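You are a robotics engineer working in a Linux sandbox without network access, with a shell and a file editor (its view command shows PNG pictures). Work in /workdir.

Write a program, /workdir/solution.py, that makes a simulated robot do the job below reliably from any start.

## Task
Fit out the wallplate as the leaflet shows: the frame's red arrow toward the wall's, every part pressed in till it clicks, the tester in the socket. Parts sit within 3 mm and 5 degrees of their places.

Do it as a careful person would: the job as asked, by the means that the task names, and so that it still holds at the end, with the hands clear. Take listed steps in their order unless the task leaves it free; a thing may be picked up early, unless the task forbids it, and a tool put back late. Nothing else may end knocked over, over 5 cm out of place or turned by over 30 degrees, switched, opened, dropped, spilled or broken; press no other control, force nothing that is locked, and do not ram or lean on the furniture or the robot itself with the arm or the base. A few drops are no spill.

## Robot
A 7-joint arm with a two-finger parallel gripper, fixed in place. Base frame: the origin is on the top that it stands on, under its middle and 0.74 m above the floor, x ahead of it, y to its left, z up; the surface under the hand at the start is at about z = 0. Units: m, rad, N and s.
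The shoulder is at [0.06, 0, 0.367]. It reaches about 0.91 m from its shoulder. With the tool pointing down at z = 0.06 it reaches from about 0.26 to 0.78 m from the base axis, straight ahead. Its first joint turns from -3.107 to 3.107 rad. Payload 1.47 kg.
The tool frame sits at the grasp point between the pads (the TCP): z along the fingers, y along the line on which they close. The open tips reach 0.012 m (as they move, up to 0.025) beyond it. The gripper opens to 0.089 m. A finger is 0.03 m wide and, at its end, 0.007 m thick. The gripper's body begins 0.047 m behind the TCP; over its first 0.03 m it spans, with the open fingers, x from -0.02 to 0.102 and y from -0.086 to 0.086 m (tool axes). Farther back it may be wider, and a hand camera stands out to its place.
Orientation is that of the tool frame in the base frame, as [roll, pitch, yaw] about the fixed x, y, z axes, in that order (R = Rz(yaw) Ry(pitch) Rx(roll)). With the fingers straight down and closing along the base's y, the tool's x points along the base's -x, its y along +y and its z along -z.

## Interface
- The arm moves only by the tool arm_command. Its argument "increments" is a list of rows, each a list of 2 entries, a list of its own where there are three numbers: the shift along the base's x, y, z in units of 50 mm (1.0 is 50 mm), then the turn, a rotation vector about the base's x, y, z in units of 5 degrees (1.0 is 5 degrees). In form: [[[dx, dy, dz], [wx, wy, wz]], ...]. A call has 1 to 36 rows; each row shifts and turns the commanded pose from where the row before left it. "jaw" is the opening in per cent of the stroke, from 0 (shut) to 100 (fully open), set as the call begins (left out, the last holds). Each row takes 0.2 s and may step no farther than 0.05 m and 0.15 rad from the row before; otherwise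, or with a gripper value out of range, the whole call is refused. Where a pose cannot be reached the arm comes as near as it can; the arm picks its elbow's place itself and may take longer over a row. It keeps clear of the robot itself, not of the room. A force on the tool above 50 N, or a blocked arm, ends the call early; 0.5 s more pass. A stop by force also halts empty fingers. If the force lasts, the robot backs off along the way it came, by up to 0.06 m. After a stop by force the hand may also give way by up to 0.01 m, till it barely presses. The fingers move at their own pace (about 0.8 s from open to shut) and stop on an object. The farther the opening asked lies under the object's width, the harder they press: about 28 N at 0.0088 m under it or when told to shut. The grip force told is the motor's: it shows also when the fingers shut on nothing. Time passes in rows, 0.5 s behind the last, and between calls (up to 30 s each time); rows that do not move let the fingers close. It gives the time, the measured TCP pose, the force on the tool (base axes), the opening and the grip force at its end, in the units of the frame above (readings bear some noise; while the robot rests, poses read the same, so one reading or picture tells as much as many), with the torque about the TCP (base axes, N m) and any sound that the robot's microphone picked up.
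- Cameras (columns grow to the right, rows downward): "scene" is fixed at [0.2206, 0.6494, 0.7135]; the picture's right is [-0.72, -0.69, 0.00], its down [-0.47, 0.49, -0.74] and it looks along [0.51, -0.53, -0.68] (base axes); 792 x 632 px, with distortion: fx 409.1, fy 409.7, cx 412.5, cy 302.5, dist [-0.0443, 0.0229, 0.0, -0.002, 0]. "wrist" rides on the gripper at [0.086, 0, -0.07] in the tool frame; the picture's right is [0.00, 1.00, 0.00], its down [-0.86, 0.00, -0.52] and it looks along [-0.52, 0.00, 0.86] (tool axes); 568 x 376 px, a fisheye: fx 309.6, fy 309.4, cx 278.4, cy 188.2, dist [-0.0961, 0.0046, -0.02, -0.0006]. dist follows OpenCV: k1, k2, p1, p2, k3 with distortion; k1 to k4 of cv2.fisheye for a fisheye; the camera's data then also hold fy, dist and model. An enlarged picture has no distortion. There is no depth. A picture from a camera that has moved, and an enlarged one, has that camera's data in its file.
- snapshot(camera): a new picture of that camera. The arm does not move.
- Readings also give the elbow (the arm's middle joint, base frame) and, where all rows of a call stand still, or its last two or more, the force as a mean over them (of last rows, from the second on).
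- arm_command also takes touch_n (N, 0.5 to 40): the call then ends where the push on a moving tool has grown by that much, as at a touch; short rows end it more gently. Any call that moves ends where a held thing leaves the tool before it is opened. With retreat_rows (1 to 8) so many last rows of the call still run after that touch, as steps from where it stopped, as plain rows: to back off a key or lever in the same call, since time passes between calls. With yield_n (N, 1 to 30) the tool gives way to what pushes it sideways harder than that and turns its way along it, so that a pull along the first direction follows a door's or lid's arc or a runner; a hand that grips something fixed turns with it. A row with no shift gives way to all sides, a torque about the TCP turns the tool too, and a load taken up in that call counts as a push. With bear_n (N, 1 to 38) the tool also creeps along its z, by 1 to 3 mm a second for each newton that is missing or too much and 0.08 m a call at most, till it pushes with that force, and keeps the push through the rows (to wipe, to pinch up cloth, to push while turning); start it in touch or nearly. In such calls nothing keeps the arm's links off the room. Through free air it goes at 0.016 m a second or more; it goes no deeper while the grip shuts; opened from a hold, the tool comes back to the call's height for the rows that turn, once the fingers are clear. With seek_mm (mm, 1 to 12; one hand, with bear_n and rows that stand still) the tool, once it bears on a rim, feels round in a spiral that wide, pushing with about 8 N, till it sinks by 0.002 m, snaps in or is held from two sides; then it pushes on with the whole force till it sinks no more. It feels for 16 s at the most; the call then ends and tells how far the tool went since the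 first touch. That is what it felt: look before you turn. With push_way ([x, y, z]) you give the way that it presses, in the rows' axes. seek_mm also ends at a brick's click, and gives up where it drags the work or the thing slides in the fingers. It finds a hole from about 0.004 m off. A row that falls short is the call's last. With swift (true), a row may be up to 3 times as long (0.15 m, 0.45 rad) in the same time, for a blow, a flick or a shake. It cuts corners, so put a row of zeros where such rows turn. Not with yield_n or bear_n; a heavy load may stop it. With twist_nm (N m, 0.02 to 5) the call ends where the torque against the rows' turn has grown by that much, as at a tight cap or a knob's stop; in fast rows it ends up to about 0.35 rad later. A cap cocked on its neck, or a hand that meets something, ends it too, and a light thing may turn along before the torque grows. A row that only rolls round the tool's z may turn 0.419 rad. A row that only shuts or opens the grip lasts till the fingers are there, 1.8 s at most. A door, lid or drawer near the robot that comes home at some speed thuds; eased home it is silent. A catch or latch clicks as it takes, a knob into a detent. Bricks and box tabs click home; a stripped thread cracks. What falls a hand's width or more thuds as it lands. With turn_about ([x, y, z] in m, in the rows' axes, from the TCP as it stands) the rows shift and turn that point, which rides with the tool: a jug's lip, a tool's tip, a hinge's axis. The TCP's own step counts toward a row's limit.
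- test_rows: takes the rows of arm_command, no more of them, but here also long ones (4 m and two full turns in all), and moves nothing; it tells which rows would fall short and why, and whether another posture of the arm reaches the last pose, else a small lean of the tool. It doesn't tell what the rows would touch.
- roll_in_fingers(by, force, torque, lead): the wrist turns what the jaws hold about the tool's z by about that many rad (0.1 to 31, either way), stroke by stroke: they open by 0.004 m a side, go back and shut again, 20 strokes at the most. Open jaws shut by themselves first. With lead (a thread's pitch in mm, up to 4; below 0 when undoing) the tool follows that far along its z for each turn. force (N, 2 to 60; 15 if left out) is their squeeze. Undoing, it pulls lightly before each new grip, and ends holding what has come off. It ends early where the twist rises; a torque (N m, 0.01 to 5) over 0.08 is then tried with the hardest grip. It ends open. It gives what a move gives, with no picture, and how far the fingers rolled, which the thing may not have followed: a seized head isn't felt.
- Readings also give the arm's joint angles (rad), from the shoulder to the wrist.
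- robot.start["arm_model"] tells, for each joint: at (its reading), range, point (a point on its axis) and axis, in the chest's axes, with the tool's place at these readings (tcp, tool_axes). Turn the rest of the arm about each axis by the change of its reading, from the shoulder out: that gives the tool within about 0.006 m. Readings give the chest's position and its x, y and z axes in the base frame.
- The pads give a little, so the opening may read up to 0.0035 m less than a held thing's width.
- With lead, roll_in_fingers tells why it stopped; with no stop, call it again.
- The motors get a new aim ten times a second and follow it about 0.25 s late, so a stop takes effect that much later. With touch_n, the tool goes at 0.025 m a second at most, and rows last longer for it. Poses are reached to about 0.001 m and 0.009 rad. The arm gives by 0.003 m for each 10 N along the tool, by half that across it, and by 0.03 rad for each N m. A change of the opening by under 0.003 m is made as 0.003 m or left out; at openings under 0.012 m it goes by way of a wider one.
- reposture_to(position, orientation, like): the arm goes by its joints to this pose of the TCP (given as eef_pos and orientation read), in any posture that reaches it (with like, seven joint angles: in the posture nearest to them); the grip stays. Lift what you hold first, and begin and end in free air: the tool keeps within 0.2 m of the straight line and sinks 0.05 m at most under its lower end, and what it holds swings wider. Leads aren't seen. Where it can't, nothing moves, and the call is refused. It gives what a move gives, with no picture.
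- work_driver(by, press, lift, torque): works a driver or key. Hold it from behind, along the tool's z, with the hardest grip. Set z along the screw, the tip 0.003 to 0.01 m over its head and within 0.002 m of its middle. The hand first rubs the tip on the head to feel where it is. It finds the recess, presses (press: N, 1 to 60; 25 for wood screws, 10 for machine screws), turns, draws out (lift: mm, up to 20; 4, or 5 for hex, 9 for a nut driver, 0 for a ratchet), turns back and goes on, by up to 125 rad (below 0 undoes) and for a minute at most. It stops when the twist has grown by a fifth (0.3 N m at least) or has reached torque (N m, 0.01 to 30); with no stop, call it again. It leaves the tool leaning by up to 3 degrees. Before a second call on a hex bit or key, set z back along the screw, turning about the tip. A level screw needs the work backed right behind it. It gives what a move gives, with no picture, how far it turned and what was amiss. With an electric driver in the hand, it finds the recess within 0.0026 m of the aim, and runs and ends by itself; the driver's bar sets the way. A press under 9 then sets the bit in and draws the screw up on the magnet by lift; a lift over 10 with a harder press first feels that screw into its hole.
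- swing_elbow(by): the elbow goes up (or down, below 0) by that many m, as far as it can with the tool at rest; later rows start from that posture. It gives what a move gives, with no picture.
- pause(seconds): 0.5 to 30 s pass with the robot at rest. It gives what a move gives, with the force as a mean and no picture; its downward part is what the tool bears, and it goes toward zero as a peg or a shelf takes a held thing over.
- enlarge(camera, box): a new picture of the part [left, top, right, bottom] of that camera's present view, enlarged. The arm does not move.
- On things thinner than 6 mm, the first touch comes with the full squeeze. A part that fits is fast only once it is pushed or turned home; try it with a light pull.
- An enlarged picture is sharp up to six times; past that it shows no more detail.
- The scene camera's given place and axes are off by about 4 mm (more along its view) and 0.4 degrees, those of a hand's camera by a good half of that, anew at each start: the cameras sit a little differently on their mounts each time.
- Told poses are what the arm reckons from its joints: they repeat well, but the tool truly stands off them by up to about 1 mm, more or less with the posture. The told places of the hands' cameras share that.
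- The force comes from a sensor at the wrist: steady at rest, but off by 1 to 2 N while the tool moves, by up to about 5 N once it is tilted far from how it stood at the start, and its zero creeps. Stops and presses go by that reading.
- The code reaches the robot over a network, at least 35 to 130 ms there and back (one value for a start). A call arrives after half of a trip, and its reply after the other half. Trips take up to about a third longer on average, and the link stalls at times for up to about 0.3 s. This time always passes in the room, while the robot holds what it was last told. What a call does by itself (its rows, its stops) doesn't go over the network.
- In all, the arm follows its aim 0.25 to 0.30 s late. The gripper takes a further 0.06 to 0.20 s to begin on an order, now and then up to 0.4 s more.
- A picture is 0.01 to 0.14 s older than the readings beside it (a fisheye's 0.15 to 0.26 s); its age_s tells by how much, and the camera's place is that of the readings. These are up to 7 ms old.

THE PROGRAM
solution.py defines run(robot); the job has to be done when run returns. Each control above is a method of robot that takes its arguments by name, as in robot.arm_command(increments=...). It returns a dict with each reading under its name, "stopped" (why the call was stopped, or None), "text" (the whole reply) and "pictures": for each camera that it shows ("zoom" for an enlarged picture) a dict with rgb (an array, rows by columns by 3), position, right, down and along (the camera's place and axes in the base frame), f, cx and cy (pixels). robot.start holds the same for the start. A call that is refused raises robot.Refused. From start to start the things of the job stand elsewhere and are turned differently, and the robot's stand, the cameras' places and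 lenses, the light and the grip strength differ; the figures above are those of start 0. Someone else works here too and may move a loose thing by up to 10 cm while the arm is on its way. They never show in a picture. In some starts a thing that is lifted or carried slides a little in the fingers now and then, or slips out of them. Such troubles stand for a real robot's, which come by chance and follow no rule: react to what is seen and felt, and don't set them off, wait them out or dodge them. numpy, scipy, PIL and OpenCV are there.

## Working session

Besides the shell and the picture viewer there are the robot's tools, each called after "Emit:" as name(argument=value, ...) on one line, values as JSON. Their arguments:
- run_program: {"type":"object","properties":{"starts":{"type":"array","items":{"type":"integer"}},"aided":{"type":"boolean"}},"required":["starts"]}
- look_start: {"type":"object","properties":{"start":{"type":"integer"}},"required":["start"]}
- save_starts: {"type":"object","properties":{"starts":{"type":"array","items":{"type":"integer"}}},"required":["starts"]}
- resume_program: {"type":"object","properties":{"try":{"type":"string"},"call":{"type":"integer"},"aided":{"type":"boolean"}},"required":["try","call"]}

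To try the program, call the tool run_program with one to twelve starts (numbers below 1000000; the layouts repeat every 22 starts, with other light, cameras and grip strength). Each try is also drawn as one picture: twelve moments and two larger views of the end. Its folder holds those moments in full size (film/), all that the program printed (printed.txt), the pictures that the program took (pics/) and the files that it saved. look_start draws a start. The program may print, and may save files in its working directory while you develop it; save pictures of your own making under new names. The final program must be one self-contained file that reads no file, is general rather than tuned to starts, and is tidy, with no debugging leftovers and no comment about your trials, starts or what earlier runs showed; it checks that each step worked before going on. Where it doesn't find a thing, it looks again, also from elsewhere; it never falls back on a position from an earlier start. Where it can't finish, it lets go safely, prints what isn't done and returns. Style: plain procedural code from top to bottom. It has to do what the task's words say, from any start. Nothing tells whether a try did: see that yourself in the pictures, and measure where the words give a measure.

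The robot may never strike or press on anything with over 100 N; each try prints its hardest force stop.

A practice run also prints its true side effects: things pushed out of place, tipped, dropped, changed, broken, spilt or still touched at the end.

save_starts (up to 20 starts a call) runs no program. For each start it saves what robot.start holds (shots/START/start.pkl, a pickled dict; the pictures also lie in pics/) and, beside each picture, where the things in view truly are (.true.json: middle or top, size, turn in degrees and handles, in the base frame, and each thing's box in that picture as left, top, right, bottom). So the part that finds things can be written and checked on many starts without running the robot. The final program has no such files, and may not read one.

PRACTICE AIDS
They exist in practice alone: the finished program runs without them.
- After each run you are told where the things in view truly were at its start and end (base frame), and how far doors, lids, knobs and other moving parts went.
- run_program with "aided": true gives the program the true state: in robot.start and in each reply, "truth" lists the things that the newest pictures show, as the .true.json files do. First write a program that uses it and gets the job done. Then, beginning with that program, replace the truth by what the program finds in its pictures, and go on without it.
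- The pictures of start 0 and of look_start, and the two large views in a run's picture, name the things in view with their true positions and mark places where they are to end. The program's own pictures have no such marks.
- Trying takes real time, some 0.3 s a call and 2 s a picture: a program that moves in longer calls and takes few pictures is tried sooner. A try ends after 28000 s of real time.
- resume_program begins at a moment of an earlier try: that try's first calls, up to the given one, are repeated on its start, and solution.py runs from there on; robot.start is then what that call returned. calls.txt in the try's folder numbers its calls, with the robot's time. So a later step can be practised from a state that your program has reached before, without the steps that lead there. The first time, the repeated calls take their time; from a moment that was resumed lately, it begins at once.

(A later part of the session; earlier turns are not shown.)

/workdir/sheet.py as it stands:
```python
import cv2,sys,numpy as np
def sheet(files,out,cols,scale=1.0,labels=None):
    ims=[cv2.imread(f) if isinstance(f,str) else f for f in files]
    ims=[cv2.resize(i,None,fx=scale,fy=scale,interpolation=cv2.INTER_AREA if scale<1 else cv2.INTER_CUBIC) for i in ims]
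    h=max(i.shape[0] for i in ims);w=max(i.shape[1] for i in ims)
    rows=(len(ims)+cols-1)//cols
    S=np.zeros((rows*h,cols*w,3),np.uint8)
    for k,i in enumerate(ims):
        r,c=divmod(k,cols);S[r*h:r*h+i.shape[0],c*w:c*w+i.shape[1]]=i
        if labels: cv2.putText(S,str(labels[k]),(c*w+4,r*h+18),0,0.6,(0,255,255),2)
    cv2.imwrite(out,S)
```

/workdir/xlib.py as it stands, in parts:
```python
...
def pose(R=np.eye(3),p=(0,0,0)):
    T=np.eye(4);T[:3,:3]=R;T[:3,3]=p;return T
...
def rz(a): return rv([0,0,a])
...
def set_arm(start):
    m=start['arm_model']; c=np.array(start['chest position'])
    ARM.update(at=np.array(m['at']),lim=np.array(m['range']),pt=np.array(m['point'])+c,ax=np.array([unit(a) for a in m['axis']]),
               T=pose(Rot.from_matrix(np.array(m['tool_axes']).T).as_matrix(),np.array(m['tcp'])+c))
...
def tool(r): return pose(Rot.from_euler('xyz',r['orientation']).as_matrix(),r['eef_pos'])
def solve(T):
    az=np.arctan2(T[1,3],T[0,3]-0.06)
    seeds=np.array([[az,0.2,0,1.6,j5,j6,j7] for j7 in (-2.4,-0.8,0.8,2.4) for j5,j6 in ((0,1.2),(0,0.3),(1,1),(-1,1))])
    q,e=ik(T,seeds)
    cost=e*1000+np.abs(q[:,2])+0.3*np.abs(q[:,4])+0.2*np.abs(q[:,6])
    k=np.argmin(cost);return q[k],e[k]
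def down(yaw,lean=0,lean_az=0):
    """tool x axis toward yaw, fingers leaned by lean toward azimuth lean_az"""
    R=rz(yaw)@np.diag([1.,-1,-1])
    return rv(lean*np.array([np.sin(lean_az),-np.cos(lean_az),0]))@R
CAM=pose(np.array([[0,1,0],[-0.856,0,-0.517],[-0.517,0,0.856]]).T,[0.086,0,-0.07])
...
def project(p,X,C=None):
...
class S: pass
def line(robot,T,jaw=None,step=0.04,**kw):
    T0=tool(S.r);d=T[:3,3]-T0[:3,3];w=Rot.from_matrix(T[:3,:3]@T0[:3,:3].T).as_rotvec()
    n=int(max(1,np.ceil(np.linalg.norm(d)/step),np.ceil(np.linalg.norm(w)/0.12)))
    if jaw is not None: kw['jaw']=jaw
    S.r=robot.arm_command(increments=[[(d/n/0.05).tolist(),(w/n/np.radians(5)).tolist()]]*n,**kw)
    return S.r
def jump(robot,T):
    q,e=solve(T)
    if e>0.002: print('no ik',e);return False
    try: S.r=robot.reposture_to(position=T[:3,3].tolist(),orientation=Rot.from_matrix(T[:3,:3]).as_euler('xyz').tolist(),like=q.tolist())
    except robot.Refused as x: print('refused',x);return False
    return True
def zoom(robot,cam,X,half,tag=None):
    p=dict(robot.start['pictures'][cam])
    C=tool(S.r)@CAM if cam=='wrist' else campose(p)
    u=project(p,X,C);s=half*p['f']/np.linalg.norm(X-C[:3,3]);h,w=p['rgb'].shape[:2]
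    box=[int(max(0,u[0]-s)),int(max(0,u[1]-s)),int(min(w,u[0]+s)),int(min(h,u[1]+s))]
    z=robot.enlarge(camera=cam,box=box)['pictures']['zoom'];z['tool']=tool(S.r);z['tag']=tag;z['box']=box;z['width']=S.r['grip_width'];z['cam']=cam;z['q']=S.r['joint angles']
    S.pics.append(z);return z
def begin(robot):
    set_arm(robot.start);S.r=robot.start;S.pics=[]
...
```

View /workdir/tmp/a.png

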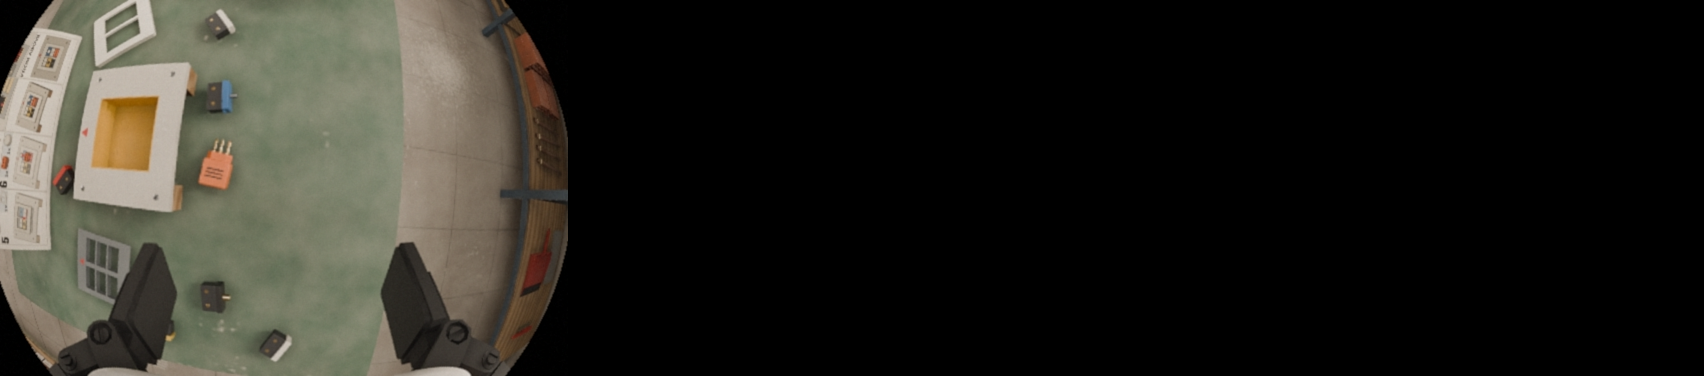

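```bash
cd /workdir && cat > col0.py <<'EOF'
from xlib import *
import json
from sheet import sheet
ims=[]
for s in range(24):
    st=pickle.load(open(f'shots/{s}/start.pkl','rb'));out=[]
    for c in ('scene','wrist'):
        p=st['pictures'][c]
        X,Y=np.meshgrid(np.arange(0.0,0.9,0.003),np.arange(-0.7,0.7,0.003))
        P=np.stack([X,Y,0*X+0.04],-1);u=project(p,P).astype(np.float32)
        im=cv2.remap(p['rgb'],u[...,0],u[...,1],cv2.INTER_LINEAR).astype(float)+1
        L=np.log(im);g=L[...,1]-(L[...,0]+L[...,2])/2
        ok=(im.sum(-1)>90)&(g>0.06)&(L[...,1]>L[...,0])&(L[...,1]>L[...,2]-0.05)
        t=np.median(im[ok],0)
        y=(L[...,0]-L[...,2]>0.9)&(L[...,1]-L[...,2]>0.7)&(im[...,0]>60)
        n,lab,stt,cen=cv2.connectedComponentsWithStats(y.astype(np.uint8))
        if n>1:
            k=1+np.argmax(stt[1:,4]);ring=cv2.dilate((lab==k).astype(np.uint8),np.ones((15,15)))>cv2.dilate((lab==k).astype(np.uint8),np.ones((7,7)))
            w=np.median(im[ring],0);yy=np.median(im[lab==k],0)
            out.append('%s t%s w%s t/w%s y/w%s a%d'%(c[0],t.astype(int),w.astype(int),(t/w).round(2),(yy/w).round(2),stt[k,4]*9))
    print(s,' | '.join(out))
    ims.append(st['pictures']['wrist']['rgb'][:,:,::-1].copy())
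sheet(ims,'tmp/a.png',6,0.5,list(range(24)))
EOF
python3 col0.py
```

```text
0 s t[82 94 83] w[82 59 38] t/w[0.99 1.59 2.18] y/w[1.38 1.27 0.89] a15462 | w t[ 86 102  91] w[138 139 136] t/w[0.62 0.73 0.67] y/w[0.88 0.6  0.29] a11763
1 s t[108 113  91] w[196 186 171] t/w[0.55 0.61 0.53] y/w[0.92 0.68 0.23] a10602 | w t[101 107  88] w[102  94  80] t/w[0.99 1.14 1.1 ] y/w[1.07 0.69 0.32] a22032
2 s t[ 95 105  90] w[106  92  78] t/w[0.89 1.14 1.15] y/w[0.98 0.72 0.35] a16515 | w t[116 122 102] w[124 104  92] t/w[0.94 1.17 1.11] y/w[0.97 0.68 0.3 ] a14337
3 s t[103 113  94] w[194 190 181] t/w[0.53 0.59 0.52] y/w[0.56 0.38 0.14] a7776 | w t[119 126 104] w[220 209 196] t/w[0.54 0.6  0.53] y/w[0.77 0.55 0.08] a3393
4 s t[111 126 109] w[128 120 110] t/w[0.87 1.05 0.99] y/w[1.   0.7  0.33] a12636 | w t[115 128 111] w[128 121 111] t/w[0.9  1.06 1.  ] y/w[1.09 0.75 0.36] a13482
5 s t[101 109  93] w[189 183 177] t/w[0.53 0.6  0.53] y/w[0.95 0.72 0.3 ] a9954 | w t[ 94 102  85] w[114 104  93] t/w[0.82 0.98 0.91] y/w[0.88 0.59 0.26] a14769
6 s t[92 96 78] w[68 58 49] t/w[1.35 1.66 1.59] y/w[2.18 1.55 0.8 ] a16938 | w t[101 109  92] w[85 76 67] t/w[1.19 1.43 1.37] y/w[1.92 1.34 0.64] a14148
7 s t[125 130 105] w[119 109 102] t/w[1.05 1.19 1.02] y/w[1.31 0.88 0.4 ] a14040 | w t[119 125 101] w[198 188 177] t/w[0.6  0.66 0.57] y/w[0.85 0.63 0.23] a8388
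8 s t[ 92 102  88] w[170 168 163] t/w[0.54 0.61 0.54] y/w[0.86 0.6  0.12] a8487 | w t[ 95 105  90] w[121 111  99] t/w[0.79 0.95 0.91] y/w[0.83 0.56 0.24] a19116
9 s t[110 126 110] w[191 197 189] t/w[0.58 0.64 0.58] y/w[0.79 0.55 0.1 ] a8118 | w t[127 137 124] w[121 108  94] t/w[1.05 1.27 1.32] y/w[1.07 0.75 0.36] a12672
10 s t[ 86 101  89] w[163 166 162] t/w[0.53 0.61 0.55] y/w[0.67 0.5  0.17] a10404 | w t[85 99 88] w[153 154 150] t/w[0.56 0.64 0.59] y/w[0.88 0.64 0.22] a6795
11 s t[ 99 104  84] w[149 135 119] t/w[0.66 0.77 0.71] y/w[0.78 0.51 0.22] a19278 | w t[108 116  95] w[147 130 113] t/w[0.73 0.89 0.84] y/w[0.88 0.61 0.27] a11322
12 s t[108 119  97] w[213 206 193] t/w[0.51 0.58 0.5 ] y/w[0.75 0.55 0.16] a10008 | w t[ 92 100  83] w[165 160 152] t/w[0.56 0.62 0.55] y/w[0.85 0.62 0.28] a8433
13 s t[109 119 100] w[194 187 177] t/w[0.56 0.64 0.56] y/w[0.91 0.69 0.23] a9819 | w t[104 115  99] w[122 114 104] t/w[0.85 1.01 0.95] y/w[0.86 0.58 0.26] a13095
14 s t[107 118 103] w[100  67  43] t/w[1.07 1.76 2.4 ] y/w[1.3  1.24 0.91] a10962 | w t[112 122 104] w[114 103  87] t/w[0.98 1.18 1.2 ] y/w[1.16 0.81 0.41] a9441
15 s t[118 131 113] w[214 213 207] t/w[0.55 0.62 0.55] y/w[0.9  0.68 0.2 ] a8514 | w t[106 114  97] w[110  99  87] t/w[0.96 1.15 1.11] y/w[1.02 0.71 0.34] a21492
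16 s t[109 112  87] w[161 133 110] t/w[0.68 0.84 0.79] y/w[0.84 0.56 0.24] a10980 | w t[123 133 109] w[146 135 122] t/w[0.84 0.99 0.89] y/w[0.95 0.64 0.28] a16920
17 s t[102 111  96] w[99 78 65] t/w[1.03 1.42 1.48] y/w[1.38 1.09 0.57] a20160 | w t[121 137 121] w[159 148 139] t/w[0.76 0.93 0.87] y/w[1.02 0.72 0.35] a14238
18 s t[112 125 107] w[209 210 201] t/w[0.54 0.6  0.53] y/w[0.78 0.57 0.09] a10314 | w t[101 108  91] w[183 177 168] t/w[0.55 0.61 0.54] y/w[0.89 0.66 0.2 ] a9306
19 s t[115 122 101] w[199 193 183] t/w[0.58 0.63 0.55] y/w[0.82 0.56 0.09] a7884 | w t[123 129 105] w[119 109  91] t/w[1.03 1.18 1.15] y/w[1.03 0.69 0.32] a20016
20 s t[117 127 112] w[211 201 193] t/w[0.55 0.63 0.58] y/w[0.72 0.5  0.05] a4887 | w t[105 122 109] w[182 183 180] t/w[0.58 0.67 0.61] y/w[0.86 0.63 0.12] a7038
21 s t[127 131 106] w[207 195 181] t/w[0.61 0.67 0.59] y/w[0.78 0.57 0.19] a8307 | w t[137 144 119] w[219 211 200] t/w[0.63 0.68 0.6 ] y/w[0.71 0.5  0.06] a10296
22 s t[ 99 107  91] w[180 174 167] t/w[0.55 0.61 0.54] y/w[0.91 0.68 0.23] a8919 | w t[105 115  98] w[101  94  78] t/w[1.04 1.22 1.26] y/w[1.17 0.8  0.4 ] a17208
23 s t[121 130 109] w[149 133 118] t/w[0.81 0.98 0.92] y/w[1.01 0.69 0.31] a6975 | w t[112 120 102] w[84 80 69] t/w[1.33 1.5  1.48] y/w[1.45 0.94 0.42] a19926
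```

View /workdir/tmp/a.png

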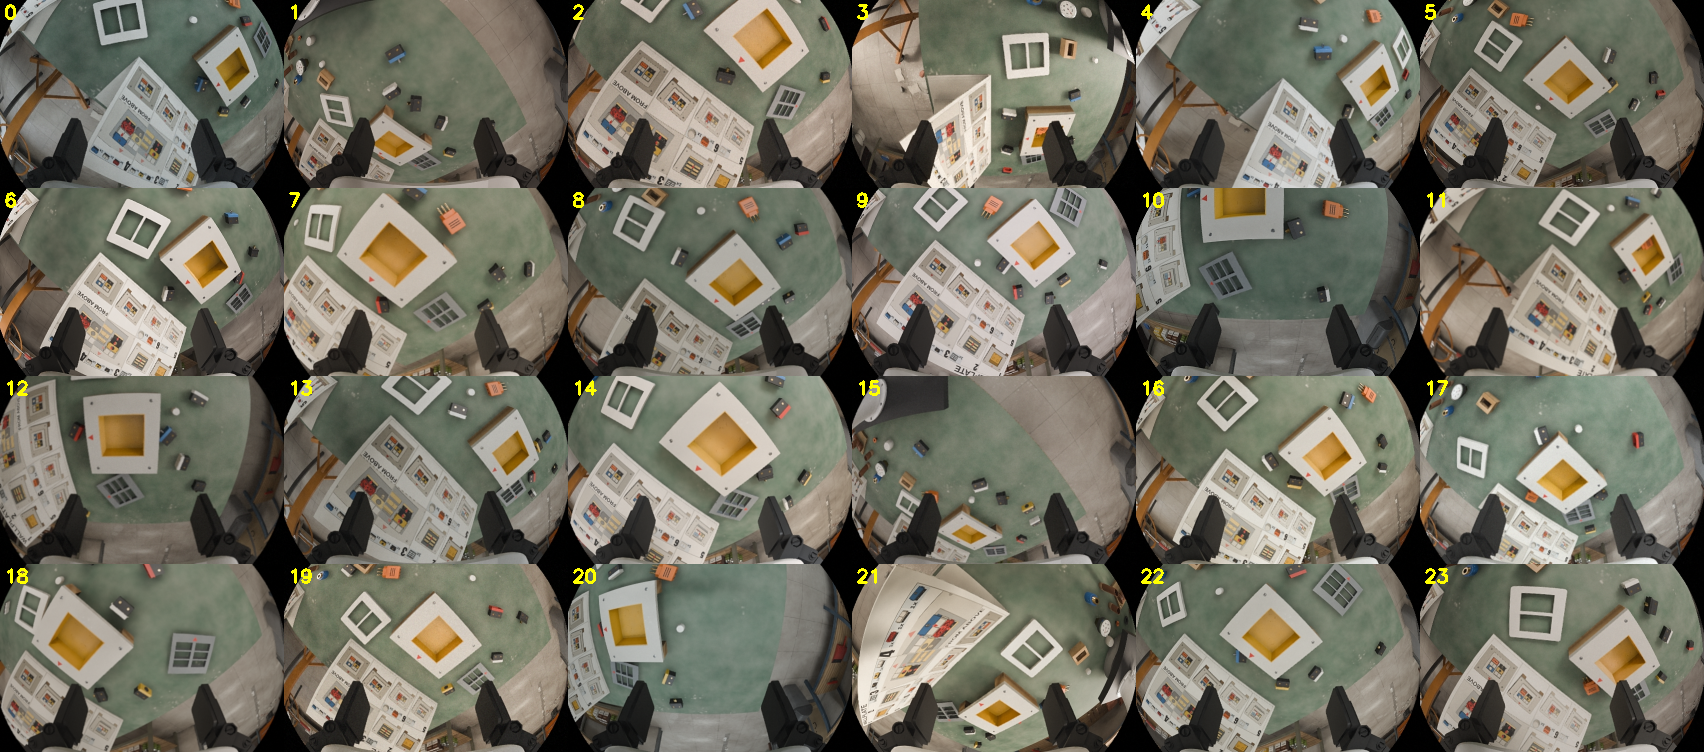

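```bash
cd /workdir && cat > x7.py <<'EOF'
def inv(T): return np.linalg.inv(T)
def quickwall(pics):
    best=(-9,)
    xs=np.arange(0.0,0.9,0.004);ys=np.arange(-0.7,0.7,0.004);X,Y=np.meshgrid(xs,ys)
    for p in pics:
        u=project(p,np.stack([X,Y,0*X+0.0525],-1)).astype(np.float32)
        im=cv2.remap(p['rgb'],u[...,0],u[...,1],cv2.INTER_LINEAR).astype(np.float32)+1;L=np.log(im)
        y=((L[...,0]-L[...,2]>0.6)&(L[...,1]-L[...,2]>0.45)&(im[...,0]>50)).astype(np.float32)
        w=((im.min(-1)>125)&(np.abs(L[...,0]-L[...,2])<0.25)&(L[...,1]-(L[...,0]+L[...,2])/2<0.06)).astype(np.float32)
        red=L[...,0]-L[...,1]
        a,b=np.meshgrid(np.arange(-36,37)*0.004,np.arange(-36,37)*0.004)
        for yaw in np.radians(np.arange(0,180,3)):
            c,s=np.cos(yaw),np.sin(yaw);x_,y_=c*a+s*b,-s*a+c*b
            box=(abs(x_)<0.05)&(abs(y_)<0.05);top=(abs(x_)<0.1)&(abs(y_)<0.085);rim=(abs(x_)<0.112)&(abs(y_)<0.097)&~top
            sc=cv2.filter2D(y,-1,(box/box.sum()).astype(np.float32))+cv2.filter2D(w,-1,((top&~box)/(top&~box).sum()-0.5*rim/rim.sum()).astype(np.float32))
            i,j=np.unravel_index(sc.argmax(),sc.shape)
            if sc[i,j]>best[0]:
                r=[cv2.getRectSubPix(red,(5,5),(float(j-sg*s*18.3),float(i+sg*c*18.3))).max() for sg in (1,-1)]
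                best=(sc[i,j],xs[j],ys[i],yaw+(np.pi if r[1]>r[0] else 0))
    return pose(rz(best[3]),[best[1],best[2],0.0525]),best[0]
def run(robot):
    begin(robot)
    W,sc=quickwall(robot.start['pictures'].values());print(W[:3,3],sc)
    u=tool(S.r);u[2,3]=0.34;line(robot,u)
    a0=np.arctan2(W[1,3],W[0,3]-0.06);seen=[];out=dict(W=W,things=[],start={k:v for k,v in robot.start.items() if k!='truth'})
    for az,r in ((-50,0.25),(0,0.25),(50,0.25),(40,0.45),(22,0.62),(0,0.55),(-25,0.55),(-40,0.42)):
        a=a0+np.radians(az);C=np.array([0.06+r*np.cos(a),r*np.sin(a),0.42])
        C-=W[:3,1]*max(0,(C-W[:3,3])@W[:3,1]-0.17)
        R=down(a,np.radians(31),a);T=pose(R,C-R@CAM[:3,3])
        if not jump(robot,T): continue
        rep=robot.snapshot(camera='wrist');p=rep['pictures']['wrist'];p.update(tag='survey',cam='wrist',tool=tool(S.r),truth=rep['truth'],width=S.r['grip_width']);S.pics.append(p)
        if az in (0,-25,50): zoom(robot,'wrist',W[:3,3],0.14,'wall')
        for t in rep['truth']:
            X=np.array(t['centre']);u=project(p,X)
            if t['name']=='leaflet' or any(np.linalg.norm(X-x)<0.01 for x in seen) or not(60<u[0]<500 and 25<u[1]<240): continue
            if t['yaw']%45==0 and t['tilt']==0 and np.random.rand()<0.6 and max(t['size'])<0.1 and 'knob' not in t['name']: seen.append(X);continue
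            seen.append(X);out['things'].append(t);zoom(robot,'wrist',X,0.1 if max(t['size'])>0.1 else 0.055,t['name'])['thing']=t
    for k in range(4):
        R=down(a0+k*np.pi/2-np.pi/2);T=pose(R,W[:3,3]+[0,0,0.17]+R[:,0]*-0.02)
        if jump(robot,T): zoom(robot,'wrist',W[:3,3],0.13,'wallnear')
    out['pics']=S.pics
    pickle.dump(out,open('pics.pkl','wb'))
EOF
cat xlib.py x7.py > solution.py && python3 - <<'EOF'
import sys;sys.path.insert(0,'/workdir')
from solution import *
import json
for s in range(22):
    st=pickle.load(open(f'shots/{s}/start.pkl','rb'));set_arm(st)
    W,sc=quickwall(st['pictures'].values())
    lf=[t for c in('scene','wrist') for t in json.load(open(f'shots/{s}/pics/000_{c}.true.json'))['things'] if t['name']=='leaflet']
    a0=np.arctan2(W[1,3],W[0,3]-0.06);es=[]
    for az,r in ((-50,0.25),(0,0.25),(50,0.25),(40,0.45),(22,0.62),(0,0.55),(-25,0.55),(-40,0.42)):
        a=a0+np.radians(az);C=np.array([0.06+r*np.cos(a),r*np.sin(a),0.42])
        C-=W[:3,1]*max(0,(C-W[:3,3])@W[:3,1]-0.17)
        R=down(a,np.radians(31),a);T=pose(R,C-R@CAM[:3,3]);es.append(int(solve(T)[1]<0.002))
    print(s,W[:2,3].round(3),round(np.degrees(np.arctan2(W[1,0],W[0,0]))),round(float(sc),2),[((inv(W)@[*t['centre'],1])[:2].round(3),t['yaw']) for t in lf[:1]],es,(R@CAM[:3,2]).round(2))
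EOF
```

```text
0 [0.496 0.184] -135 1.91 [(array([-0.006,  0.295]), -137.0)] [0, 0, 0, 1, 1, 1, 1, 1] [-0.  0. -1.]
1 [0.568 0.196] -135 1.84 [] [0, 0, 0, 1, 1, 1, 1, 1] [-0.  0. -1.]
2 [0.424 0.108] -135 1.82 [(array([-0.023,  0.288]), -132.0)] [0, 0, 0, 1, 1, 1, 1, 1] [-0.  0. -1.]
3 [ 0.48  -0.268] 180 1.76 [(array([0.   , 0.296]), -180.0)] [0, 0, 0, 1, 1, 1, 1, 1] [-0.  0. -1.]
4 [0.528 0.152] -135 1.81 [(array([-0.016,  0.299]), -135.0)] [0, 0, 0, 1, 1, 1, 1, 1] [-0.  0. -1.]
5 [0.492 0.112] -135 1.9 [] [0, 0, 0, 1, 1, 1, 1, 1] [-0.  0. -1.]
6 [0.532 0.148] -135 1.87 [(array([0.005, 0.291]), -136.0)] [0, 0, 0, 1, 1, 1, 1, 1] [-0.  0. -1.]
7 [0.496 0.184] -135 1.89 [(array([0.001, 0.293]), -135.0)] [0, 0, 0, 1, 1, 1, 1, 1] [-0.  0. -1.]
8 [0.568 0.184] -135 1.9 [(array([-0.026,  0.289]), -136.0)] [0, 0, 0, 1, 1, 1, 1, 1] [-0.  0. -1.]
9 [0.496 0.108] -135 1.83 [(array([-0.004,  0.289]), -135.0)] [0, 0, 0, 1, 1, 1, 1, 1] [-0.  0. -1.]
10 [ 0.372 -0.268] 180 1.9 [(array([-0.037,  0.278]), 178.0)] [0, 0, 0, 1, 1, 1, 1, 1] [-0.  0. -1.]
11 [0.496 0.112] -135 1.91 [(array([0.004, 0.302]), -135.0)] [0, 0, 0, 1, 1, 1, 1, 1] [-0.  0. -1.]
12 [ 0.376 -0.272] 180 1.9 [(array([-0.042,  0.278]), -178.0)] [0, 0, 0, 1, 1, 1, 1, 1] [-0.  0. -1.]
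13 [0.488 0.112] -135 1.89 [(array([0.083, 0.288]), -138.0)] [0, 0, 0, 1, 1, 1, 1, 1] [-0.  0. -1.]
14 [0.532 0.148] -135 1.92 [(array([-0.006,  0.296]), -135.0)] [0, 0, 0, 1, 1, 1, 1, 1] [-0.  0. -1.]
15 [0.6   0.228] -135 1.86 [] [0, 0, 0, 1, 1, 1, 1, 1] [-0.  0. -1.]
16 [0.528 0.148] -135 1.86 [(array([-0.011,  0.287]), -135.0)] [0, 0, 0, 1, 1, 1, 1, 1] [-0.  0. -1.]
17 [0.528 0.148] -135 1.87 [] [0, 0, 0, 1, 1, 1, 1, 1] [-0.  0. -1.]
18 [0.424 0.116] -135 1.84 [(array([-0.08 ,  0.272]), -133.0)] [0, 0, 0, 1, 1, 1, 1, 1] [-0.  0. -1.]
19 [0.564 0.192] -135 1.82 [(array([-0.015,  0.302]), -135.0)] [0, 0, 0, 1, 1, 1, 1, 1] [-0.  0. -1.]
20 [ 0.476 -0.22 ] 180 1.89 [] [0, 0, 0, 1, 1, 1, 1, 1] [-0.  0. -1.]
21 [ 0.188 -0.492] 135 1.87 [(array([0.016, 0.3  ]), 134.0)] [0, 0, 0, 1, 1, 1, 1, 1] [ 0.  0. -1.]
```

```bash
cd /workdir && python3 - <<'EOF'
s=open('x7.py').read()
s=s.replace("((-50,0.25),(0,0.25),(50,0.25),(40,0.45)","((-45,0.37),(0,0.37),(45,0.37),(40,0.48)").replace("(-40,0.42)):","(-40,0.48)):").replace("R=down(a,np.radians(31),a);T=pose(R,C-R@CAM[:3,3])","R=down(a,np.radians(31 if r>0.4 else 0),a);T=pose(R,C-R@CAM[:3,3])")
open('x7.py','w').write(s)
EOF
cat xlib.py x7.py > solution.py; python3 -c "
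from solution import *
set_arm(pickle.load(open('shots/0/start.pkl','rb')))
for r,l in ((0.37,0),(0.33,0),(0.48,31),(0.42,31)):
    R=down(0,np.radians(l),0);print(solve(pose(R,np.array([0.06+r,0,0.42])-R@CAM[:3,3])))"
```

```text
(array([-0.01770166, -0.67345382,  0.01419127,  2.55780287,  0.00923074,
        1.25701773, -0.0095859 ]), np.float64(2.0700006835266346e-16))
(array([-0.03065792, -0.84011279,  0.02314888,  2.64697006,  0.01764685,
        1.33444856, -0.01945614]), np.float64(1.9233166415289178e-16))
(array([ 0.02290181, -0.36858709, -0.02586252,  2.67061267, -0.02503149,
        0.29828466,  0.01793102]), np.float64(8.947421948183636e-17))
(array([-0.02333543, -0.62453662,  0.0288246 ,  2.85027791,  0.03932024,
        0.37461533, -0.02801814]), np.float64(1.2335547785988022e-16))
```

Emit:
run_program(starts=[0,3,5,8,10,11,12,13,15,18,20,21], aided=true)

```text
start 0: the program ran to its end; ended at 29 s after 38 calls; force stops 0; side effects: none; picture: runs/013_start0/film.png
truly, at the start (base frame, m): grey support frame middle [0.365, 0.366, 0.006], turned 55.0 degrees; white switch module middle [0.636, 0.323, 0.011], turned 151.0 degrees; white switch module middle [0.276, 0.04, 0.011], turned -78.0 degrees; blue dimmer module middle [0.567, 0.091, 0.012], turned -8.0 degrees; yellow bell push module middle [0.678, 0.219, 0.011], turned 82.0 degrees; black aerial module middle [0.539, 0.566, 0.012], turned -22.0 degrees; red socket module middle [0.328, 0.244, 0.011], turned 116.0 degrees; white cover plate middle [0.384, -0.144, 0.006], turned -81.0 degrees; white dimmer knob middle [0.376, 0.048, 0.008], turned 77.0 degrees; orange socket tester middle [0.277, 0.179, 0.011], turned -176.0 degrees; leaflet middle [0.709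, -0.02, 0.133], turned -137.0 degrees; blue adaptor middle [0.255, -0.184, 0.021], turned -135.0 degrees; pressure gauge middle [0.202, -0.117, 0.023], turned -135.0 degrees; long brown pipe middle [0.202, -0.237, 0.043], turned -135.0 degrees; short brown pipe middle [0.149, -0.184, 0.026], turned -135.0 degrees
truly, at the end (base frame, m): grey support frame middle [0.365, 0.366, 0.006], turned 55.0 degrees; white switch module middle [0.636, 0.323, 0.011], turned 151.0 degrees; white switch module middle [0.276, 0.04, 0.011], turned -78.0 degrees; blue dimmer module middle [0.567, 0.091, 0.012], turned -8.0 degrees; yellow bell push module middle [0.678, 0.219, 0.011], turned 82.0 degrees; black aerial module middle [0.539, 0.566, 0.012], turned -22.0 degrees; red socket module middle [0.328, 0.244, 0.011], turned 116.0 degrees; white cover plate middle [0.384, -0.144, 0.006], turned -81.0 degrees; white dimmer knob middle [0.376, 0.048, 0.008], turned 77.0 degrees; orange socket tester middle [0.277, 0.179, 0.011], turned -176.0 degrees; leaflet middle [0.709, -0.02, 0.133], turned -137.0 degrees
[0.496  0.184  0.0525] 1.914304
no ik 0.004670168388118083

start 3: the program ran to its end; ended at 28 s after 39 calls; force stops 0; side effects: none; picture: runs/013_start3/film.png
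truly, at the start (base frame, m): grey support frame middle [0.651, -0.277, 0.006], turned 15.0 degrees; white switch module middle [0.589, -0.401, 0.011], turned 61.0 degrees; white switch module middle [0.406, -0.41, 0.011], turned -102.0 degrees; blue dimmer module middle [0.336, -0.185, 0.012], turned 109.0 degrees; yellow bell push module middle [0.659, -0.149, 0.011], turned -28.0 degrees; black aerial module middle [0.565, -0.114, 0.012], turned -156.0 degrees; red socket module middle [0.77, -0.388, 0.011], turned -108.0 degrees; white cover plate middle [0.21, -0.369, 0.006], turned -82.0 degrees; white dimmer knob middle [0.2, -0.125, 0.008], turned -107.0 degrees; orange socket tester middle [0.478, -0.289, 0.015], turned -108.0 degrees; blue adaptor middle [0.05, -0.36, 0.021], turned -180.0 degrees; long brown pipe middle [-0.025, -0.36, 0.043], turned -180.0 degrees; pressure gauge middle [0.06, -0.275, 0.023], turned -180.0 degrees; leaflet middle [0.48, -0.564, 0.133], turned -180.0 degrees; short brown pipe middle [-0.025, -0.285, 0.026], turned -180.0 degrees; white test cap middle [0.045, -0.185, 0.013], turned -180.0 degrees
truly, at the end (base frame, m): grey support frame middle [0.651, -0.277, 0.006], turned 15.0 degrees; white switch module middle [0.589, -0.401, 0.011], turned 61.0 degrees; white switch module middle [0.406, -0.41, 0.011], turned -102.0 degrees; blue dimmer module middle [0.336, -0.185, 0.012], turned 109.0 degrees; yellow bell push module middle [0.659, -0.149, 0.011], turned -28.0 degrees; black aerial module middle [0.565, -0.114, 0.012], turned -156.0 degrees; red socket module middle [0.77, -0.388, 0.011], turned -108.0 degrees; white cover plate middle [0.21, -0.369, 0.006], turned -82.0 degrees; white dimmer knob middle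 [0.2, -0.125, 0.008], turned -107.0 degrees; orange socket tester middle [0.478, -0.289, 0.015], turned -108.0 degrees; leaflet middle [0.48, -0.564, 0.133], turned -180.0 degrees
[ 0.48   -0.268   0.0525] 1.7603083
refused it found no way there; nothing moved

start 5: the program ran to its end; ended at 29 s after 39 calls; force stops 0; side effects: none; picture: runs/013_start5/film.png
truly, at the start (base frame, m): grey support frame middle [0.694, 0.255, 0.006], turned -54.0 degrees; white switch module middle [0.6, 0.37, 0.011], turned 167.0 degrees; white switch module middle [0.419, 0.237, 0.011], turned -13.0 degrees; blue dimmer module middle [0.192, 0.18, 0.012], turned -5.0 degrees; yellow bell push module middle [0.519, 0.255, 0.011], turned 141.0 degrees; black aerial module middle [0.483, 0.432, 0.012], turned -166.0 degrees; red socket module middle [0.557, 0.496, 0.011], turned -83.0 degrees; white cover plate middle [0.387, -0.107, 0.006], turned -41.0 degrees; white dimmer knob middle [0.607, 0.015, 0.008], turned 97.0 degrees; orange socket tester middle [0.314, -0.018, 0.011], turned -16.0 degrees
truly, at the end (base frame, m): grey support frame middle [0.694, 0.255, 0.006], turned -54.0 degrees; white switch module middle [0.6, 0.37, 0.011], turned 167.0 degrees; white switch module middle [0.419, 0.237, 0.011], turned -13.0 degrees; blue dimmer module middle [0.192, 0.18, 0.012], turned -5.0 degrees; yellow bell push module middle [0.519, 0.255, 0.011], turned 141.0 degrees; black aerial module middle [0.483, 0.432, 0.012], turned -166.0 degrees; red socket module middle [0.557, 0.496, 0.011], turned -83.0 degrees; white cover plate middle [0.387, -0.107, 0.006], turned -41.0 degrees; white dimmer knob middle [0.607, 0.015, 0.008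], turned 97.0 degrees; orange socket tester middle [0.314, -0.018, 0.011], turned -16.0 degrees; leaflet middle [0.668, -0.14, 0.133], turned -135.0 degrees; pressure gauge middle [0.202, -0.187, 0.023], turned -135.0 degrees
[0.492  0.112  0.0525] 1.9014175
no ik 0.013986425050230348

start 8: the program ran to its end; ended at 34 s after 40 calls; force stops 0; side effects: none; picture: runs/013_start8/film.png
truly, at the start (base frame, m): grey support frame middle [0.774, 0.251, 0.006], turned -49.0 degrees; white switch module middle [0.742, 0.373, 0.011], turned 167.0 degrees; white switch module middle [0.508, 0.037, 0.011], turned -29.0 degrees; blue dimmer module middle [0.45, 0.317, 0.012], turned -53.0 degrees; yellow bell push module middle [0.644, 0.289, 0.011], turned -52.0 degrees; black aerial module middle [0.641, 0.386, 0.012], turned -60.0 degrees; red socket module middle [0.406, 0.376, 0.011], turned 108.0 degrees; white cover plate middle [0.402, -0.079, 0.006], turned 146.0 degrees; white dimmer knob middle [0.387, 0.094, 0.008], turned -75.0 degrees; orange socket tester middle [0.38, 0.213, 0.011], turned -59.0 degrees; pressure gauge middle [0.272, -0.117, 0.023], turned -135.0 degrees; leaflet middle [0.791, -0.002, 0.133], turned -136.0 degrees; white test cap middle [0.198, -0.064, 0.013], turned -135.0 degrees; blue adaptor middle [0.325, -0.184, 0.021], turned -135.0 degrees
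truly, at the end (base frame, m): grey support frame middle [0.774, 0.251, 0.006], turned -49.0 degrees; white switch module middle [0.742, 0.373, 0.011], turned 167.0 degrees; white switch module middle [0.508, 0.037, 0.011], turned -29.0 degrees; blue dimmer module middle [0.45, 0.317, 0.012], turned -53.0 degrees; yellow bell push module middle [0.644, 0.289, 0.011], turned -52.0 degrees; black aerial module middle [0.641, 0.386, 0.012], turned -60.0 degrees; red socket module middle [0.406, 0.376, 0.011], turned 108.0 degrees; white cover plate middle [0.402, -0.079, 0.006], turned 146.0 degrees; white dimmer knob middle [0.387, 0.094, 0.008], turned -75.0 degrees; orange socket tester middle [0.38, 0.213, 0.011], turned -59.0 degrees; leaflet middle [0.791, -0.002, 0.133], turned -136.0 degrees
[0.568  0.184  0.0525] 1.8981845

start 10: the program ran to its end; ended at 27 s after 35 calls; force stops 0; side effects: none; picture: runs/013_start10/film.png
truly, at the start (base frame, m): grey support frame middle [0.591, -0.333, 0.006], turned -158.0 degrees; white switch module middle [0.643, -0.067, 0.011], turned -161.0 degrees; white switch module middle [0.197, -0.146, 0.011], turned -140.0 degrees; blue dimmer module middle [0.347, -0.391, 0.012], turned 99.0 degrees; yellow bell push module middle [0.707, -0.399, 0.011], turned 20.0 degrees; black aerial module middle [0.467, -0.16, 0.012], turned 22.0 degrees; red socket module middle [0.314, -0.116, 0.011], turned 54.0 degrees; white cover plate middle [0.114, -0.379, 0.006], turned 86.0 degrees; white dimmer knob middle [0.235, -0.279, 0.008], turned 83.0 degrees; orange socket tester middle [0.413, -0.062, 0.011], turned -4.0 degrees; leaflet middle [0.409, -0.546, 0.133], turned 178.0 degrees
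truly, at the end (base frame, m): grey support frame middle [0.591, -0.333, 0.006], turned -158.0 degrees; white switch module middle [0.643, -0.067, 0.011], turned -161.0 degrees; white switch module middle [0.197, -0.146, 0.011], turned -140.0 degrees; blue dimmer module middle [0.347, -0.391, 0.012], turned 99.0 degrees; yellow bell push module middle [0.707, -0.399, 0.011], turned 20.0 degrees; black aerial module middle [0.467, -0.16, 0.012], turned 22.0 degrees; red socket module middle [0.314, -0.116, 0.011], turned 54.0 degrees; white cover plate middle [0.114, -0.379, 0.006], turned 86.0 degrees; white dimmer knob middle [0.235, -0.279, 0.008], turned 83.0 degrees; orange socket tester middle [0.413, -0.062, 0.011], turned -4.0 degrees; leaflet middle [0.409, -0.546, 0.133], turned 178.0 degrees; pressure gauge middle [-0.04, -0.275, 0.023], turned 180.0 degrees
[ 0.372  -0.268   0.0525] 1.8984274
refused it found no way there; nothing moved
no ik 0.03757428389039946

start 11: the program ran to its end; ended at 29 s after 38 calls; force stops 0; side effects: none; picture: runs/013_start11/film.png
truly, at the start (base frame, m): grey support frame middle [0.553, 0.316, 0.006], turned 39.0 degrees; white switch module middle [0.717, 0.284, 0.011], turned 156.0 degrees; white switch module middle [0.267, 0.155, 0.011], turned -30.0 degrees; blue dimmer module middle [0.335, 0.05, 0.012], turned -93.0 degrees; yellow bell push module middle [0.686, 0.186, 0.011], turned -29.0 degrees; black aerial module middle [0.592, 0.048, 0.012], turned 33.0 degrees; red socket module middle [0.754, 0.217, 0.011], turned -178.0 degrees; white cover plate middle [0.41, -0.137, 0.006], turned -34.0 degrees; white dimmer knob middle [0.372, -0.02, 0.008], turned 42.0 degrees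; orange socket tester middle [0.47, 0.103, 0.015], turned -144.0 degrees; leaflet middle [0.707, -0.104, 0.133], turned -135.0 degrees; blue adaptor middle [0.255, -0.254, 0.021], turned -135.0 degrees; pressure gauge middle [0.202, -0.187, 0.023], turned -135.0 degrees; long brown pipe middle [0.202, -0.308, 0.043], turned -135.0 degrees
truly, at the end (base frame, m): grey support frame middle [0.553, 0.316, 0.006], turned 39.0 degrees; white switch module middle [0.717, 0.284, 0.011], turned 156.0 degrees; white switch module middle [0.267, 0.155, 0.011], turned -30.0 degrees; blue dimmer module middle [0.335, 0.05, 0.012], turned -93.0 degrees; yellow bell push module middle [0.686, 0.186, 0.011], turned -29.0 degrees; black aerial module middle [0.592, 0.048, 0.012], turned 33.0 degrees; red socket module middle [0.754, 0.217, 0.011], turned -178.0 degrees; white cover plate middle [0.41, -0.137, 0.006], turned -34.0 degrees; white dimmer knob middle [0.372, -0.02, 0.008], turned 42.0 degrees; orange socket tester middle [0.47, 0.103, 0.015], turned -144.0 degrees; leaflet middle [0.707, -0.104, 0.133], turned -135.0 degrees
[0.496  0.112  0.0525] 1.9149103
no ik 0.011936484255850584

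start 12: the program ran to its end; ended at 25 s after 35 calls; force stops 0; side effects: none; picture: runs/013_start12/film.png
truly, at the start (base frame, m): grey support frame middle [0.573, -0.289, 0.006], turned -151.0 degrees; white switch module middle [0.469, -0.107, 0.011], turned -14.0 degrees; white switch module middle [0.283, -0.081, 0.011], turned -111.0 degrees; blue dimmer module middle [0.389, -0.163, 0.012], turned -38.0 degrees; yellow bell push module middle [0.686, -0.444, 0.011], turned 116.0 degrees; black aerial module middle [0.558, -0.038, 0.012], turned 77.0 degrees; red socket module middle [0.372, -0.398, 0.011], turned 147.0 degrees; white cover plate middle [0.17, -0.338, 0.006], turned 173.0 degrees; white dimmer knob middle [0.326, -0.14, 0.008], turned 144.0 degrees; orange socket tester middle [0.037, -0.184, 0.011], turned 1.0 degrees; leaflet middle [0.418, -0.55, 0.133], turned -178.0 degrees
truly, at the end (base frame, m): grey support frame middle [0.573, -0.289, 0.006], turned -151.0 degrees; white switch module middle [0.469, -0.107, 0.011], turned -14.0 degrees; white switch module middle [0.283, -0.081, 0.011], turned -111.0 degrees; blue dimmer module middle [0.389, -0.163, 0.012], turned -38.0 degrees; yellow bell push module middle [0.686, -0.444, 0.011], turned 116.0 degrees; black aerial module middle [0.558, -0.038, 0.012], turned 77.0 degrees; red socket module middle [0.372, -0.398, 0.011], turned 147.0 degrees; white cover plate middle [0.17, -0.338, 0.006], turned 173.0 degrees; white dimmer knob middle [0.326, -0.14, 0.008], turned 144.0 degrees; orange socket tester middle [0.037, -0.184, 0.011], turned 1.0 degrees; leaflet middle [0.418, -0.55, 0.133], turned -178.0 degrees; pressure gauge middle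 [-0.04, -0.275, 0.023], turned 180.0 degrees
[ 0.376  -0.272   0.0525] 1.8977568
refused it found no way there; nothing moved
no ik 0.034331292741341515

start 13: the program ran to its end; ended at 30 s after 40 calls; force stops 0; side effects: none; picture: runs/013_start13/film.png
truly, at the start (base frame, m): grey support frame middle [0.667, 0.198, 0.006], turned -43.0 degrees; white switch module middle [0.69, 0.332, 0.011], turned -125.0 degrees; white switch module middle [0.399, -0.051, 0.011], turned 75.0 degrees; blue dimmer module middle [0.432, 0.315, 0.012], turned 136.0 degrees; yellow bell push module middle [0.47, 0.263, 0.011], turned 45.0 degrees; black aerial module middle [0.562, 0.454, 0.012], turned -40.0 degrees; red socket module middle [0.603, 0.278, 0.011], turned -155.0 degrees; white cover plate middle [0.328, -0.154, 0.006], turned -42.0 degrees; white dimmer knob middle [0.345, -0.018, 0.008], turned -4.0 degrees; orange socket tester middle [0.317, 0.058, 0.011], turned 23.0 degrees; leaflet middle [0.633, -0.15, 0.133], turned -138.0 degrees; blue adaptor middle [0.255, -0.254, 0.021], turned -135.0 degrees; pressure gauge middle [0.202, -0.187, 0.023], turned -135.0 degrees; long brown pipe middle [0.202, -0.308, 0.043], turned -135.0 degrees; short brown pipe middle [0.149, -0.254, 0.026], turned -135.0 degrees; white test cap middle [0.127, -0.134, 0.013], turned -135.0 degrees
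truly, at the end (base frame, m): grey support frame middle [0.667, 0.198, 0.006], turned -43.0 degrees; white switch module middle [0.69, 0.332, 0.011], turned -125.0 degrees; white switch module middle [0.399, -0.051, 0.011], turned 75.0 degrees; blue dimmer module middle [0.432, 0.315, 0.012], turned 136.0 degrees; yellow bell push module middle [0.47, 0.263, 0.011], turned 45.0 degrees; black aerial module middle [0.562, 0.454, 0.012], turned -40.0 degrees; red socket module middle [0.603, 0.278, 0.011], turned -155.0 degrees; white cover plate middle [0.328, -0.154, 0.006], turned -42.0 degrees; white dimmer knob middle [0.345, -0.018, 0.008], turned -4.0 degrees; orange socket tester middle [0.317, 0.058, 0.011], turned 23.0 degrees; leaflet middle [0.633, -0.15, 0.133], turned -138.0 degrees; pressure gauge middle [0.202, -0.187, 0.023], turned -135.0 degrees
[0.488  0.112  0.0525] 1.8864298
no ik 0.016232485760953538

start 15: the program ran to its end; ended at 37 s after 41 calls; force stops 0; side effects: none; picture: runs/013_start15/film.png
truly, at the start (base frame, m): grey support frame middle [0.819, 0.329, 0.006], turned 99.0 degrees; white switch module middle [0.569, 0.484, 0.011], turned -50.0 degrees; white switch module middle [0.382, 0.272, 0.011], turned 111.0 degrees; blue dimmer module middle [0.258, 0.099, 0.012], turned 38.0 degrees; yellow bell push module middle [0.488, 0.44, 0.011], turned -54.0 degrees; black aerial module middle [0.438, 0.346, 0.012], turned -165.0 degrees; red socket module middle [0.696, 0.446, 0.011], turned 52.0 degrees; white cover plate middle [0.505, -0.025, 0.006], turned -130.0 degrees; white dimmer knob middle [0.448, 0.241, 0.008], turned 90.0 degrees; orange socket tester middle [0.435, 0.09, 0.011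], turned 170.0 degrees
truly, at the end (base frame, m): grey support frame middle [0.819, 0.329, 0.006], turned 99.0 degrees; white switch module middle [0.569, 0.484, 0.011], turned -50.0 degrees; white switch module middle [0.382, 0.272, 0.011], turned 111.0 degrees; blue dimmer module middle [0.258, 0.099, 0.012], turned 38.0 degrees; yellow bell push module middle [0.488, 0.44, 0.011], turned -54.0 degrees; black aerial module middle [0.438, 0.346, 0.012], turned -165.0 degrees; red socket module middle [0.696, 0.446, 0.011], turned 52.0 degrees; white cover plate middle [0.505, -0.025, 0.006], turned -130.0 degrees; white dimmer knob middle [0.448, 0.241, 0.008], turned 90.0 degrees; orange socket tester middle [0.435, 0.09, 0.011], turned 170.0 degrees; leaflet middle [0.777, -0.024, 0.133], turned -136.0 degrees
[0.6    0.228  0.0525] 1.8612901

start 18: the program ran to its end; ended at 29 s after 39 calls; force stops 0; side effects: none; picture: runs/013_start18/film.png
truly, at the start (base frame, m): grey support frame middle [0.476, 0.387, 0.006], turned 89.0 degrees; white switch module middle [0.36, 0.22, 0.011], turned 47.0 degrees; white switch module middle [0.285, -0.192, 0.011], turned 162.0 degrees; blue dimmer module middle [0.23, 0.153, 0.012], turned -38.0 degrees; yellow bell push module middle [0.596, 0.266, 0.011], turned -132.0 degrees; black aerial module middle [0.613, 0.138, 0.012], turned 11.0 degrees; red socket module middle [0.271, 0.284, 0.011], turned 24.0 degrees; white cover plate middle [0.331, -0.047, 0.006], turned -31.0 degrees; white dimmer knob middle [0.278, 0.072, 0.008], turned 25.0 degrees; orange socket tester middle [0.164, 0.05, 0.011], turned -40.0 degrees; leaflet middle [0.673, -0.02, 0.133], turned -133.0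 degrees
truly, at the end (base frame, m): grey support frame middle [0.476, 0.387, 0.006], turned 89.0 degrees; white switch module middle [0.36, 0.22, 0.011], turned 47.0 degrees; white switch module middle [0.285, -0.192, 0.011], turned 162.0 degrees; blue dimmer module middle [0.23, 0.153, 0.012], turned -38.0 degrees; yellow bell push module middle [0.596, 0.266, 0.011], turned -132.0 degrees; black aerial module middle [0.613, 0.138, 0.012], turned 11.0 degrees; red socket module middle [0.271, 0.284, 0.011], turned 24.0 degrees; white cover plate middle [0.331, -0.047, 0.006], turned -31.0 degrees; white dimmer knob middle [0.278, 0.072, 0.008], turned 25.0 degrees; orange socket tester middle [0.164, 0.05, 0.011], turned -40.0 degrees; leaflet middle [0.673, -0.02, 0.133], turned -133.0 degrees
[0.424  0.116  0.0525] 1.8366524
no ik 0.026732956108429306

start 20: the program ran to its end; ended at 29 s after 36 calls; force stops 0; side effects: none; picture: runs/013_start20/film.png
truly, at the start (base frame, m): grey support frame middle [0.661, -0.304, 0.006], turned 164.0 degrees; white switch module middle [0.789, -0.274, 0.011], turned -117.0 degrees; white switch module middle [0.324, -0.271, 0.011], turned 107.0 degrees; blue dimmer module middle [0.271, -0.19, 0.012], turned -152.0 degrees; yellow bell push module middle [0.662, -0.141, 0.011], turned -26.0 degrees; black aerial module middle [0.774, -0.133, 0.012], turned -84.0 degrees; red socket module middle [0.488, -0.334, 0.011], turned 12.0 degrees; white cover plate middle [0.195, -0.337, 0.006], turned -61.0 degrees; white dimmer knob middle [0.509, -0.092, 0.008], turned 123.0 degrees; orange socket tester middle [0.359, -0.129, 0.011], turned 158.0 degrees
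truly, at the end (base frame, m): grey support frame middle [0.661, -0.304, 0.006], turned 164.0 degrees; white switch module middle [0.789, -0.274, 0.011], turned -117.0 degrees; white switch module middle [0.324, -0.271, 0.011], turned 107.0 degrees; blue dimmer module middle [0.271, -0.19, 0.012], turned -152.0 degrees; yellow bell push module middle [0.662, -0.141, 0.011], turned -26.0 degrees; black aerial module middle [0.774, -0.133, 0.012], turned -84.0 degrees; red socket module middle [0.488, -0.334, 0.011], turned 12.0 degrees; white cover plate middle [0.195, -0.337, 0.006], turned -61.0 degrees; white dimmer knob middle [0.509, -0.092, 0.008], turned 123.0 degrees; orange socket tester middle [0.359, -0.129, 0.011], turned 158.0 degrees; leaflet middle [0.548, -0.513, 0.133], turned 177.0 degrees; pressure gauge middle [0.06, -0.225, 0.023], turned 180.0 degrees
[ 0.476  -0.22    0.0525] 1.8925128
refused it found no way there; nothing moved
no ik 0.0051407049960613595

start 21: the program ran to its end; ended at 36 s after 38 calls; force stops 0; side effects: none; picture: runs/013_start21/film.png
truly, at the start (base frame, m): grey support frame middle [0.238, -0.689, 0.006], turned -77.0 degrees; white switch module middle [0.353, -0.608, 0.011], turned 105.0 degrees; white switch module middle [0.296, -0.223, 0.011], turned 104.0 degrees; blue dimmer module middle [0.2, -0.324, 0.012], turned 65.0 degrees; yellow bell push module middle [0.502, -0.585, 0.011], turned -18.0 degrees; black aerial module middle [0.404, -0.524, 0.012], turned 27.0 degrees; red socket module middle [0.26, -0.42, 0.011], turned -180.0 degrees; white cover plate middle [-0.018, -0.409, 0.006], turned 141.0 degrees; white dimmer knob middle [0.057, -0.19, 0.008], turned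 147.0 degrees; orange socket tester middle [0.125, -0.287, 0.011], turned 12.0 degrees; leaflet middle [-0.035, -0.693, 0.133], turned 134.0 degrees; blue adaptor middle [-0.184, -0.255, 0.021], turned 135.0 degrees; pressure gauge middle [-0.117, -0.202, 0.023], turned 135.0 degrees; long brown pipe middle [-0.237, -0.202, 0.043], turned 135.0 degrees
truly, at the end (base frame, m): grey support frame middle [0.238, -0.689, 0.006], turned -77.0 degrees; white switch module middle [0.353, -0.608, 0.011], turned 105.0 degrees; white switch module middle [0.296, -0.223, 0.011], turned 104.0 degrees; blue dimmer module middle [0.2, -0.324, 0.012], turned 65.0 degrees; yellow bell push module middle [0.502, -0.585, 0.011], turned -18.0 degrees; black aerial module middle [0.404, -0.524, 0.012], turned 27.0 degrees; red socket module middle [0.26, -0.42, 0.011], turned -180.0 degrees; white cover plate middle [-0.018, -0.409, 0.006], turned 141.0 degrees; white dimmer knob middle [0.057, -0.19, 0.008], turned 147.0 degrees; orange socket tester middle [0.125, -0.287, 0.011], turned 12.0 degrees; leaflet middle [-0.035, -0.693, 0.133], turned 134.0 degrees
[ 0.188  -0.492   0.0525] 1.8686006
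refused it found no way there; nothing moved
```

```bash
cd /workdir
python3 - <<'EOF'
from xlib import *
from sheet import sheet
for s in (0,10,21):
    D=pickle.load(open(f'runs/013_start{s}/pics.pkl','rb'));W=D['W'];o=[]
    for p in D['pics']:
        if p['tag'] in('survey','wall','wallnear'):
            X=np.array([[x,y,0,1] for x in(-0.075,0.075) for y in(-0.04,0,0.04)])@W.T;u=project(p,X[:,:3]).round().astype(int)
            h,w=p['rgb'].shape[:2];ok=(u>0).all(1)&(u[:,0]<w)&(u[:,1]<h)
            if ok.sum()>3:o.append(p['tag'][:5]+str(np.median(p['rgb'][u[ok,1],u[ok,0]],0).astype(int)))
    print(s,' '.join(o))
D=pickle.load(open('runs/013_start10/pics.pkl','rb'))
sheet([p['rgb'][:,:,::-1].copy() for p in D['pics'] if p['tag']=='survey'],'tmp/a.png',4,0.7)
sheet([p['rgb'][:,:,::-1].copy() for p in D['pics'] if p['tag']!='survey'],'tmp/b.png',8,0.35)
sheet(['tmp/a.png','tmp/b.png'],'tmp/c.png',1)
EOF
```

```text
0 surve[159 163 162] surve[167 170 169] surve[150 153 152] surve[141 146 143] surve[158 161 159] wall[153 157 156] surve[155 159 158] wall[159 163 162] surve[150 154 153] walln[144 147 146] walln[166 170 168] walln[141 145 144]
10 wall[162 163 160] surve[177 180 178] surve[ 99 101  99] surve[138 140 140] surve[162 163 160] wall[168 170 167] surve[165 167 164] wall[155 156 154] surve[86 88 86] walln[159 161 158] walln[166 167 166] walln[160 161 160]
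21 surve[230 221 209] surve[202 194 184] surve[194 188 177] surve[113 107  99] surve[214 207 194] wall[187 180 169] surve[186 179 169] wall[201 194 183] surve[208 200 189] walln[175 168 157] walln[215 208 195] walln[203 195 184] walln[198 191 180]
```

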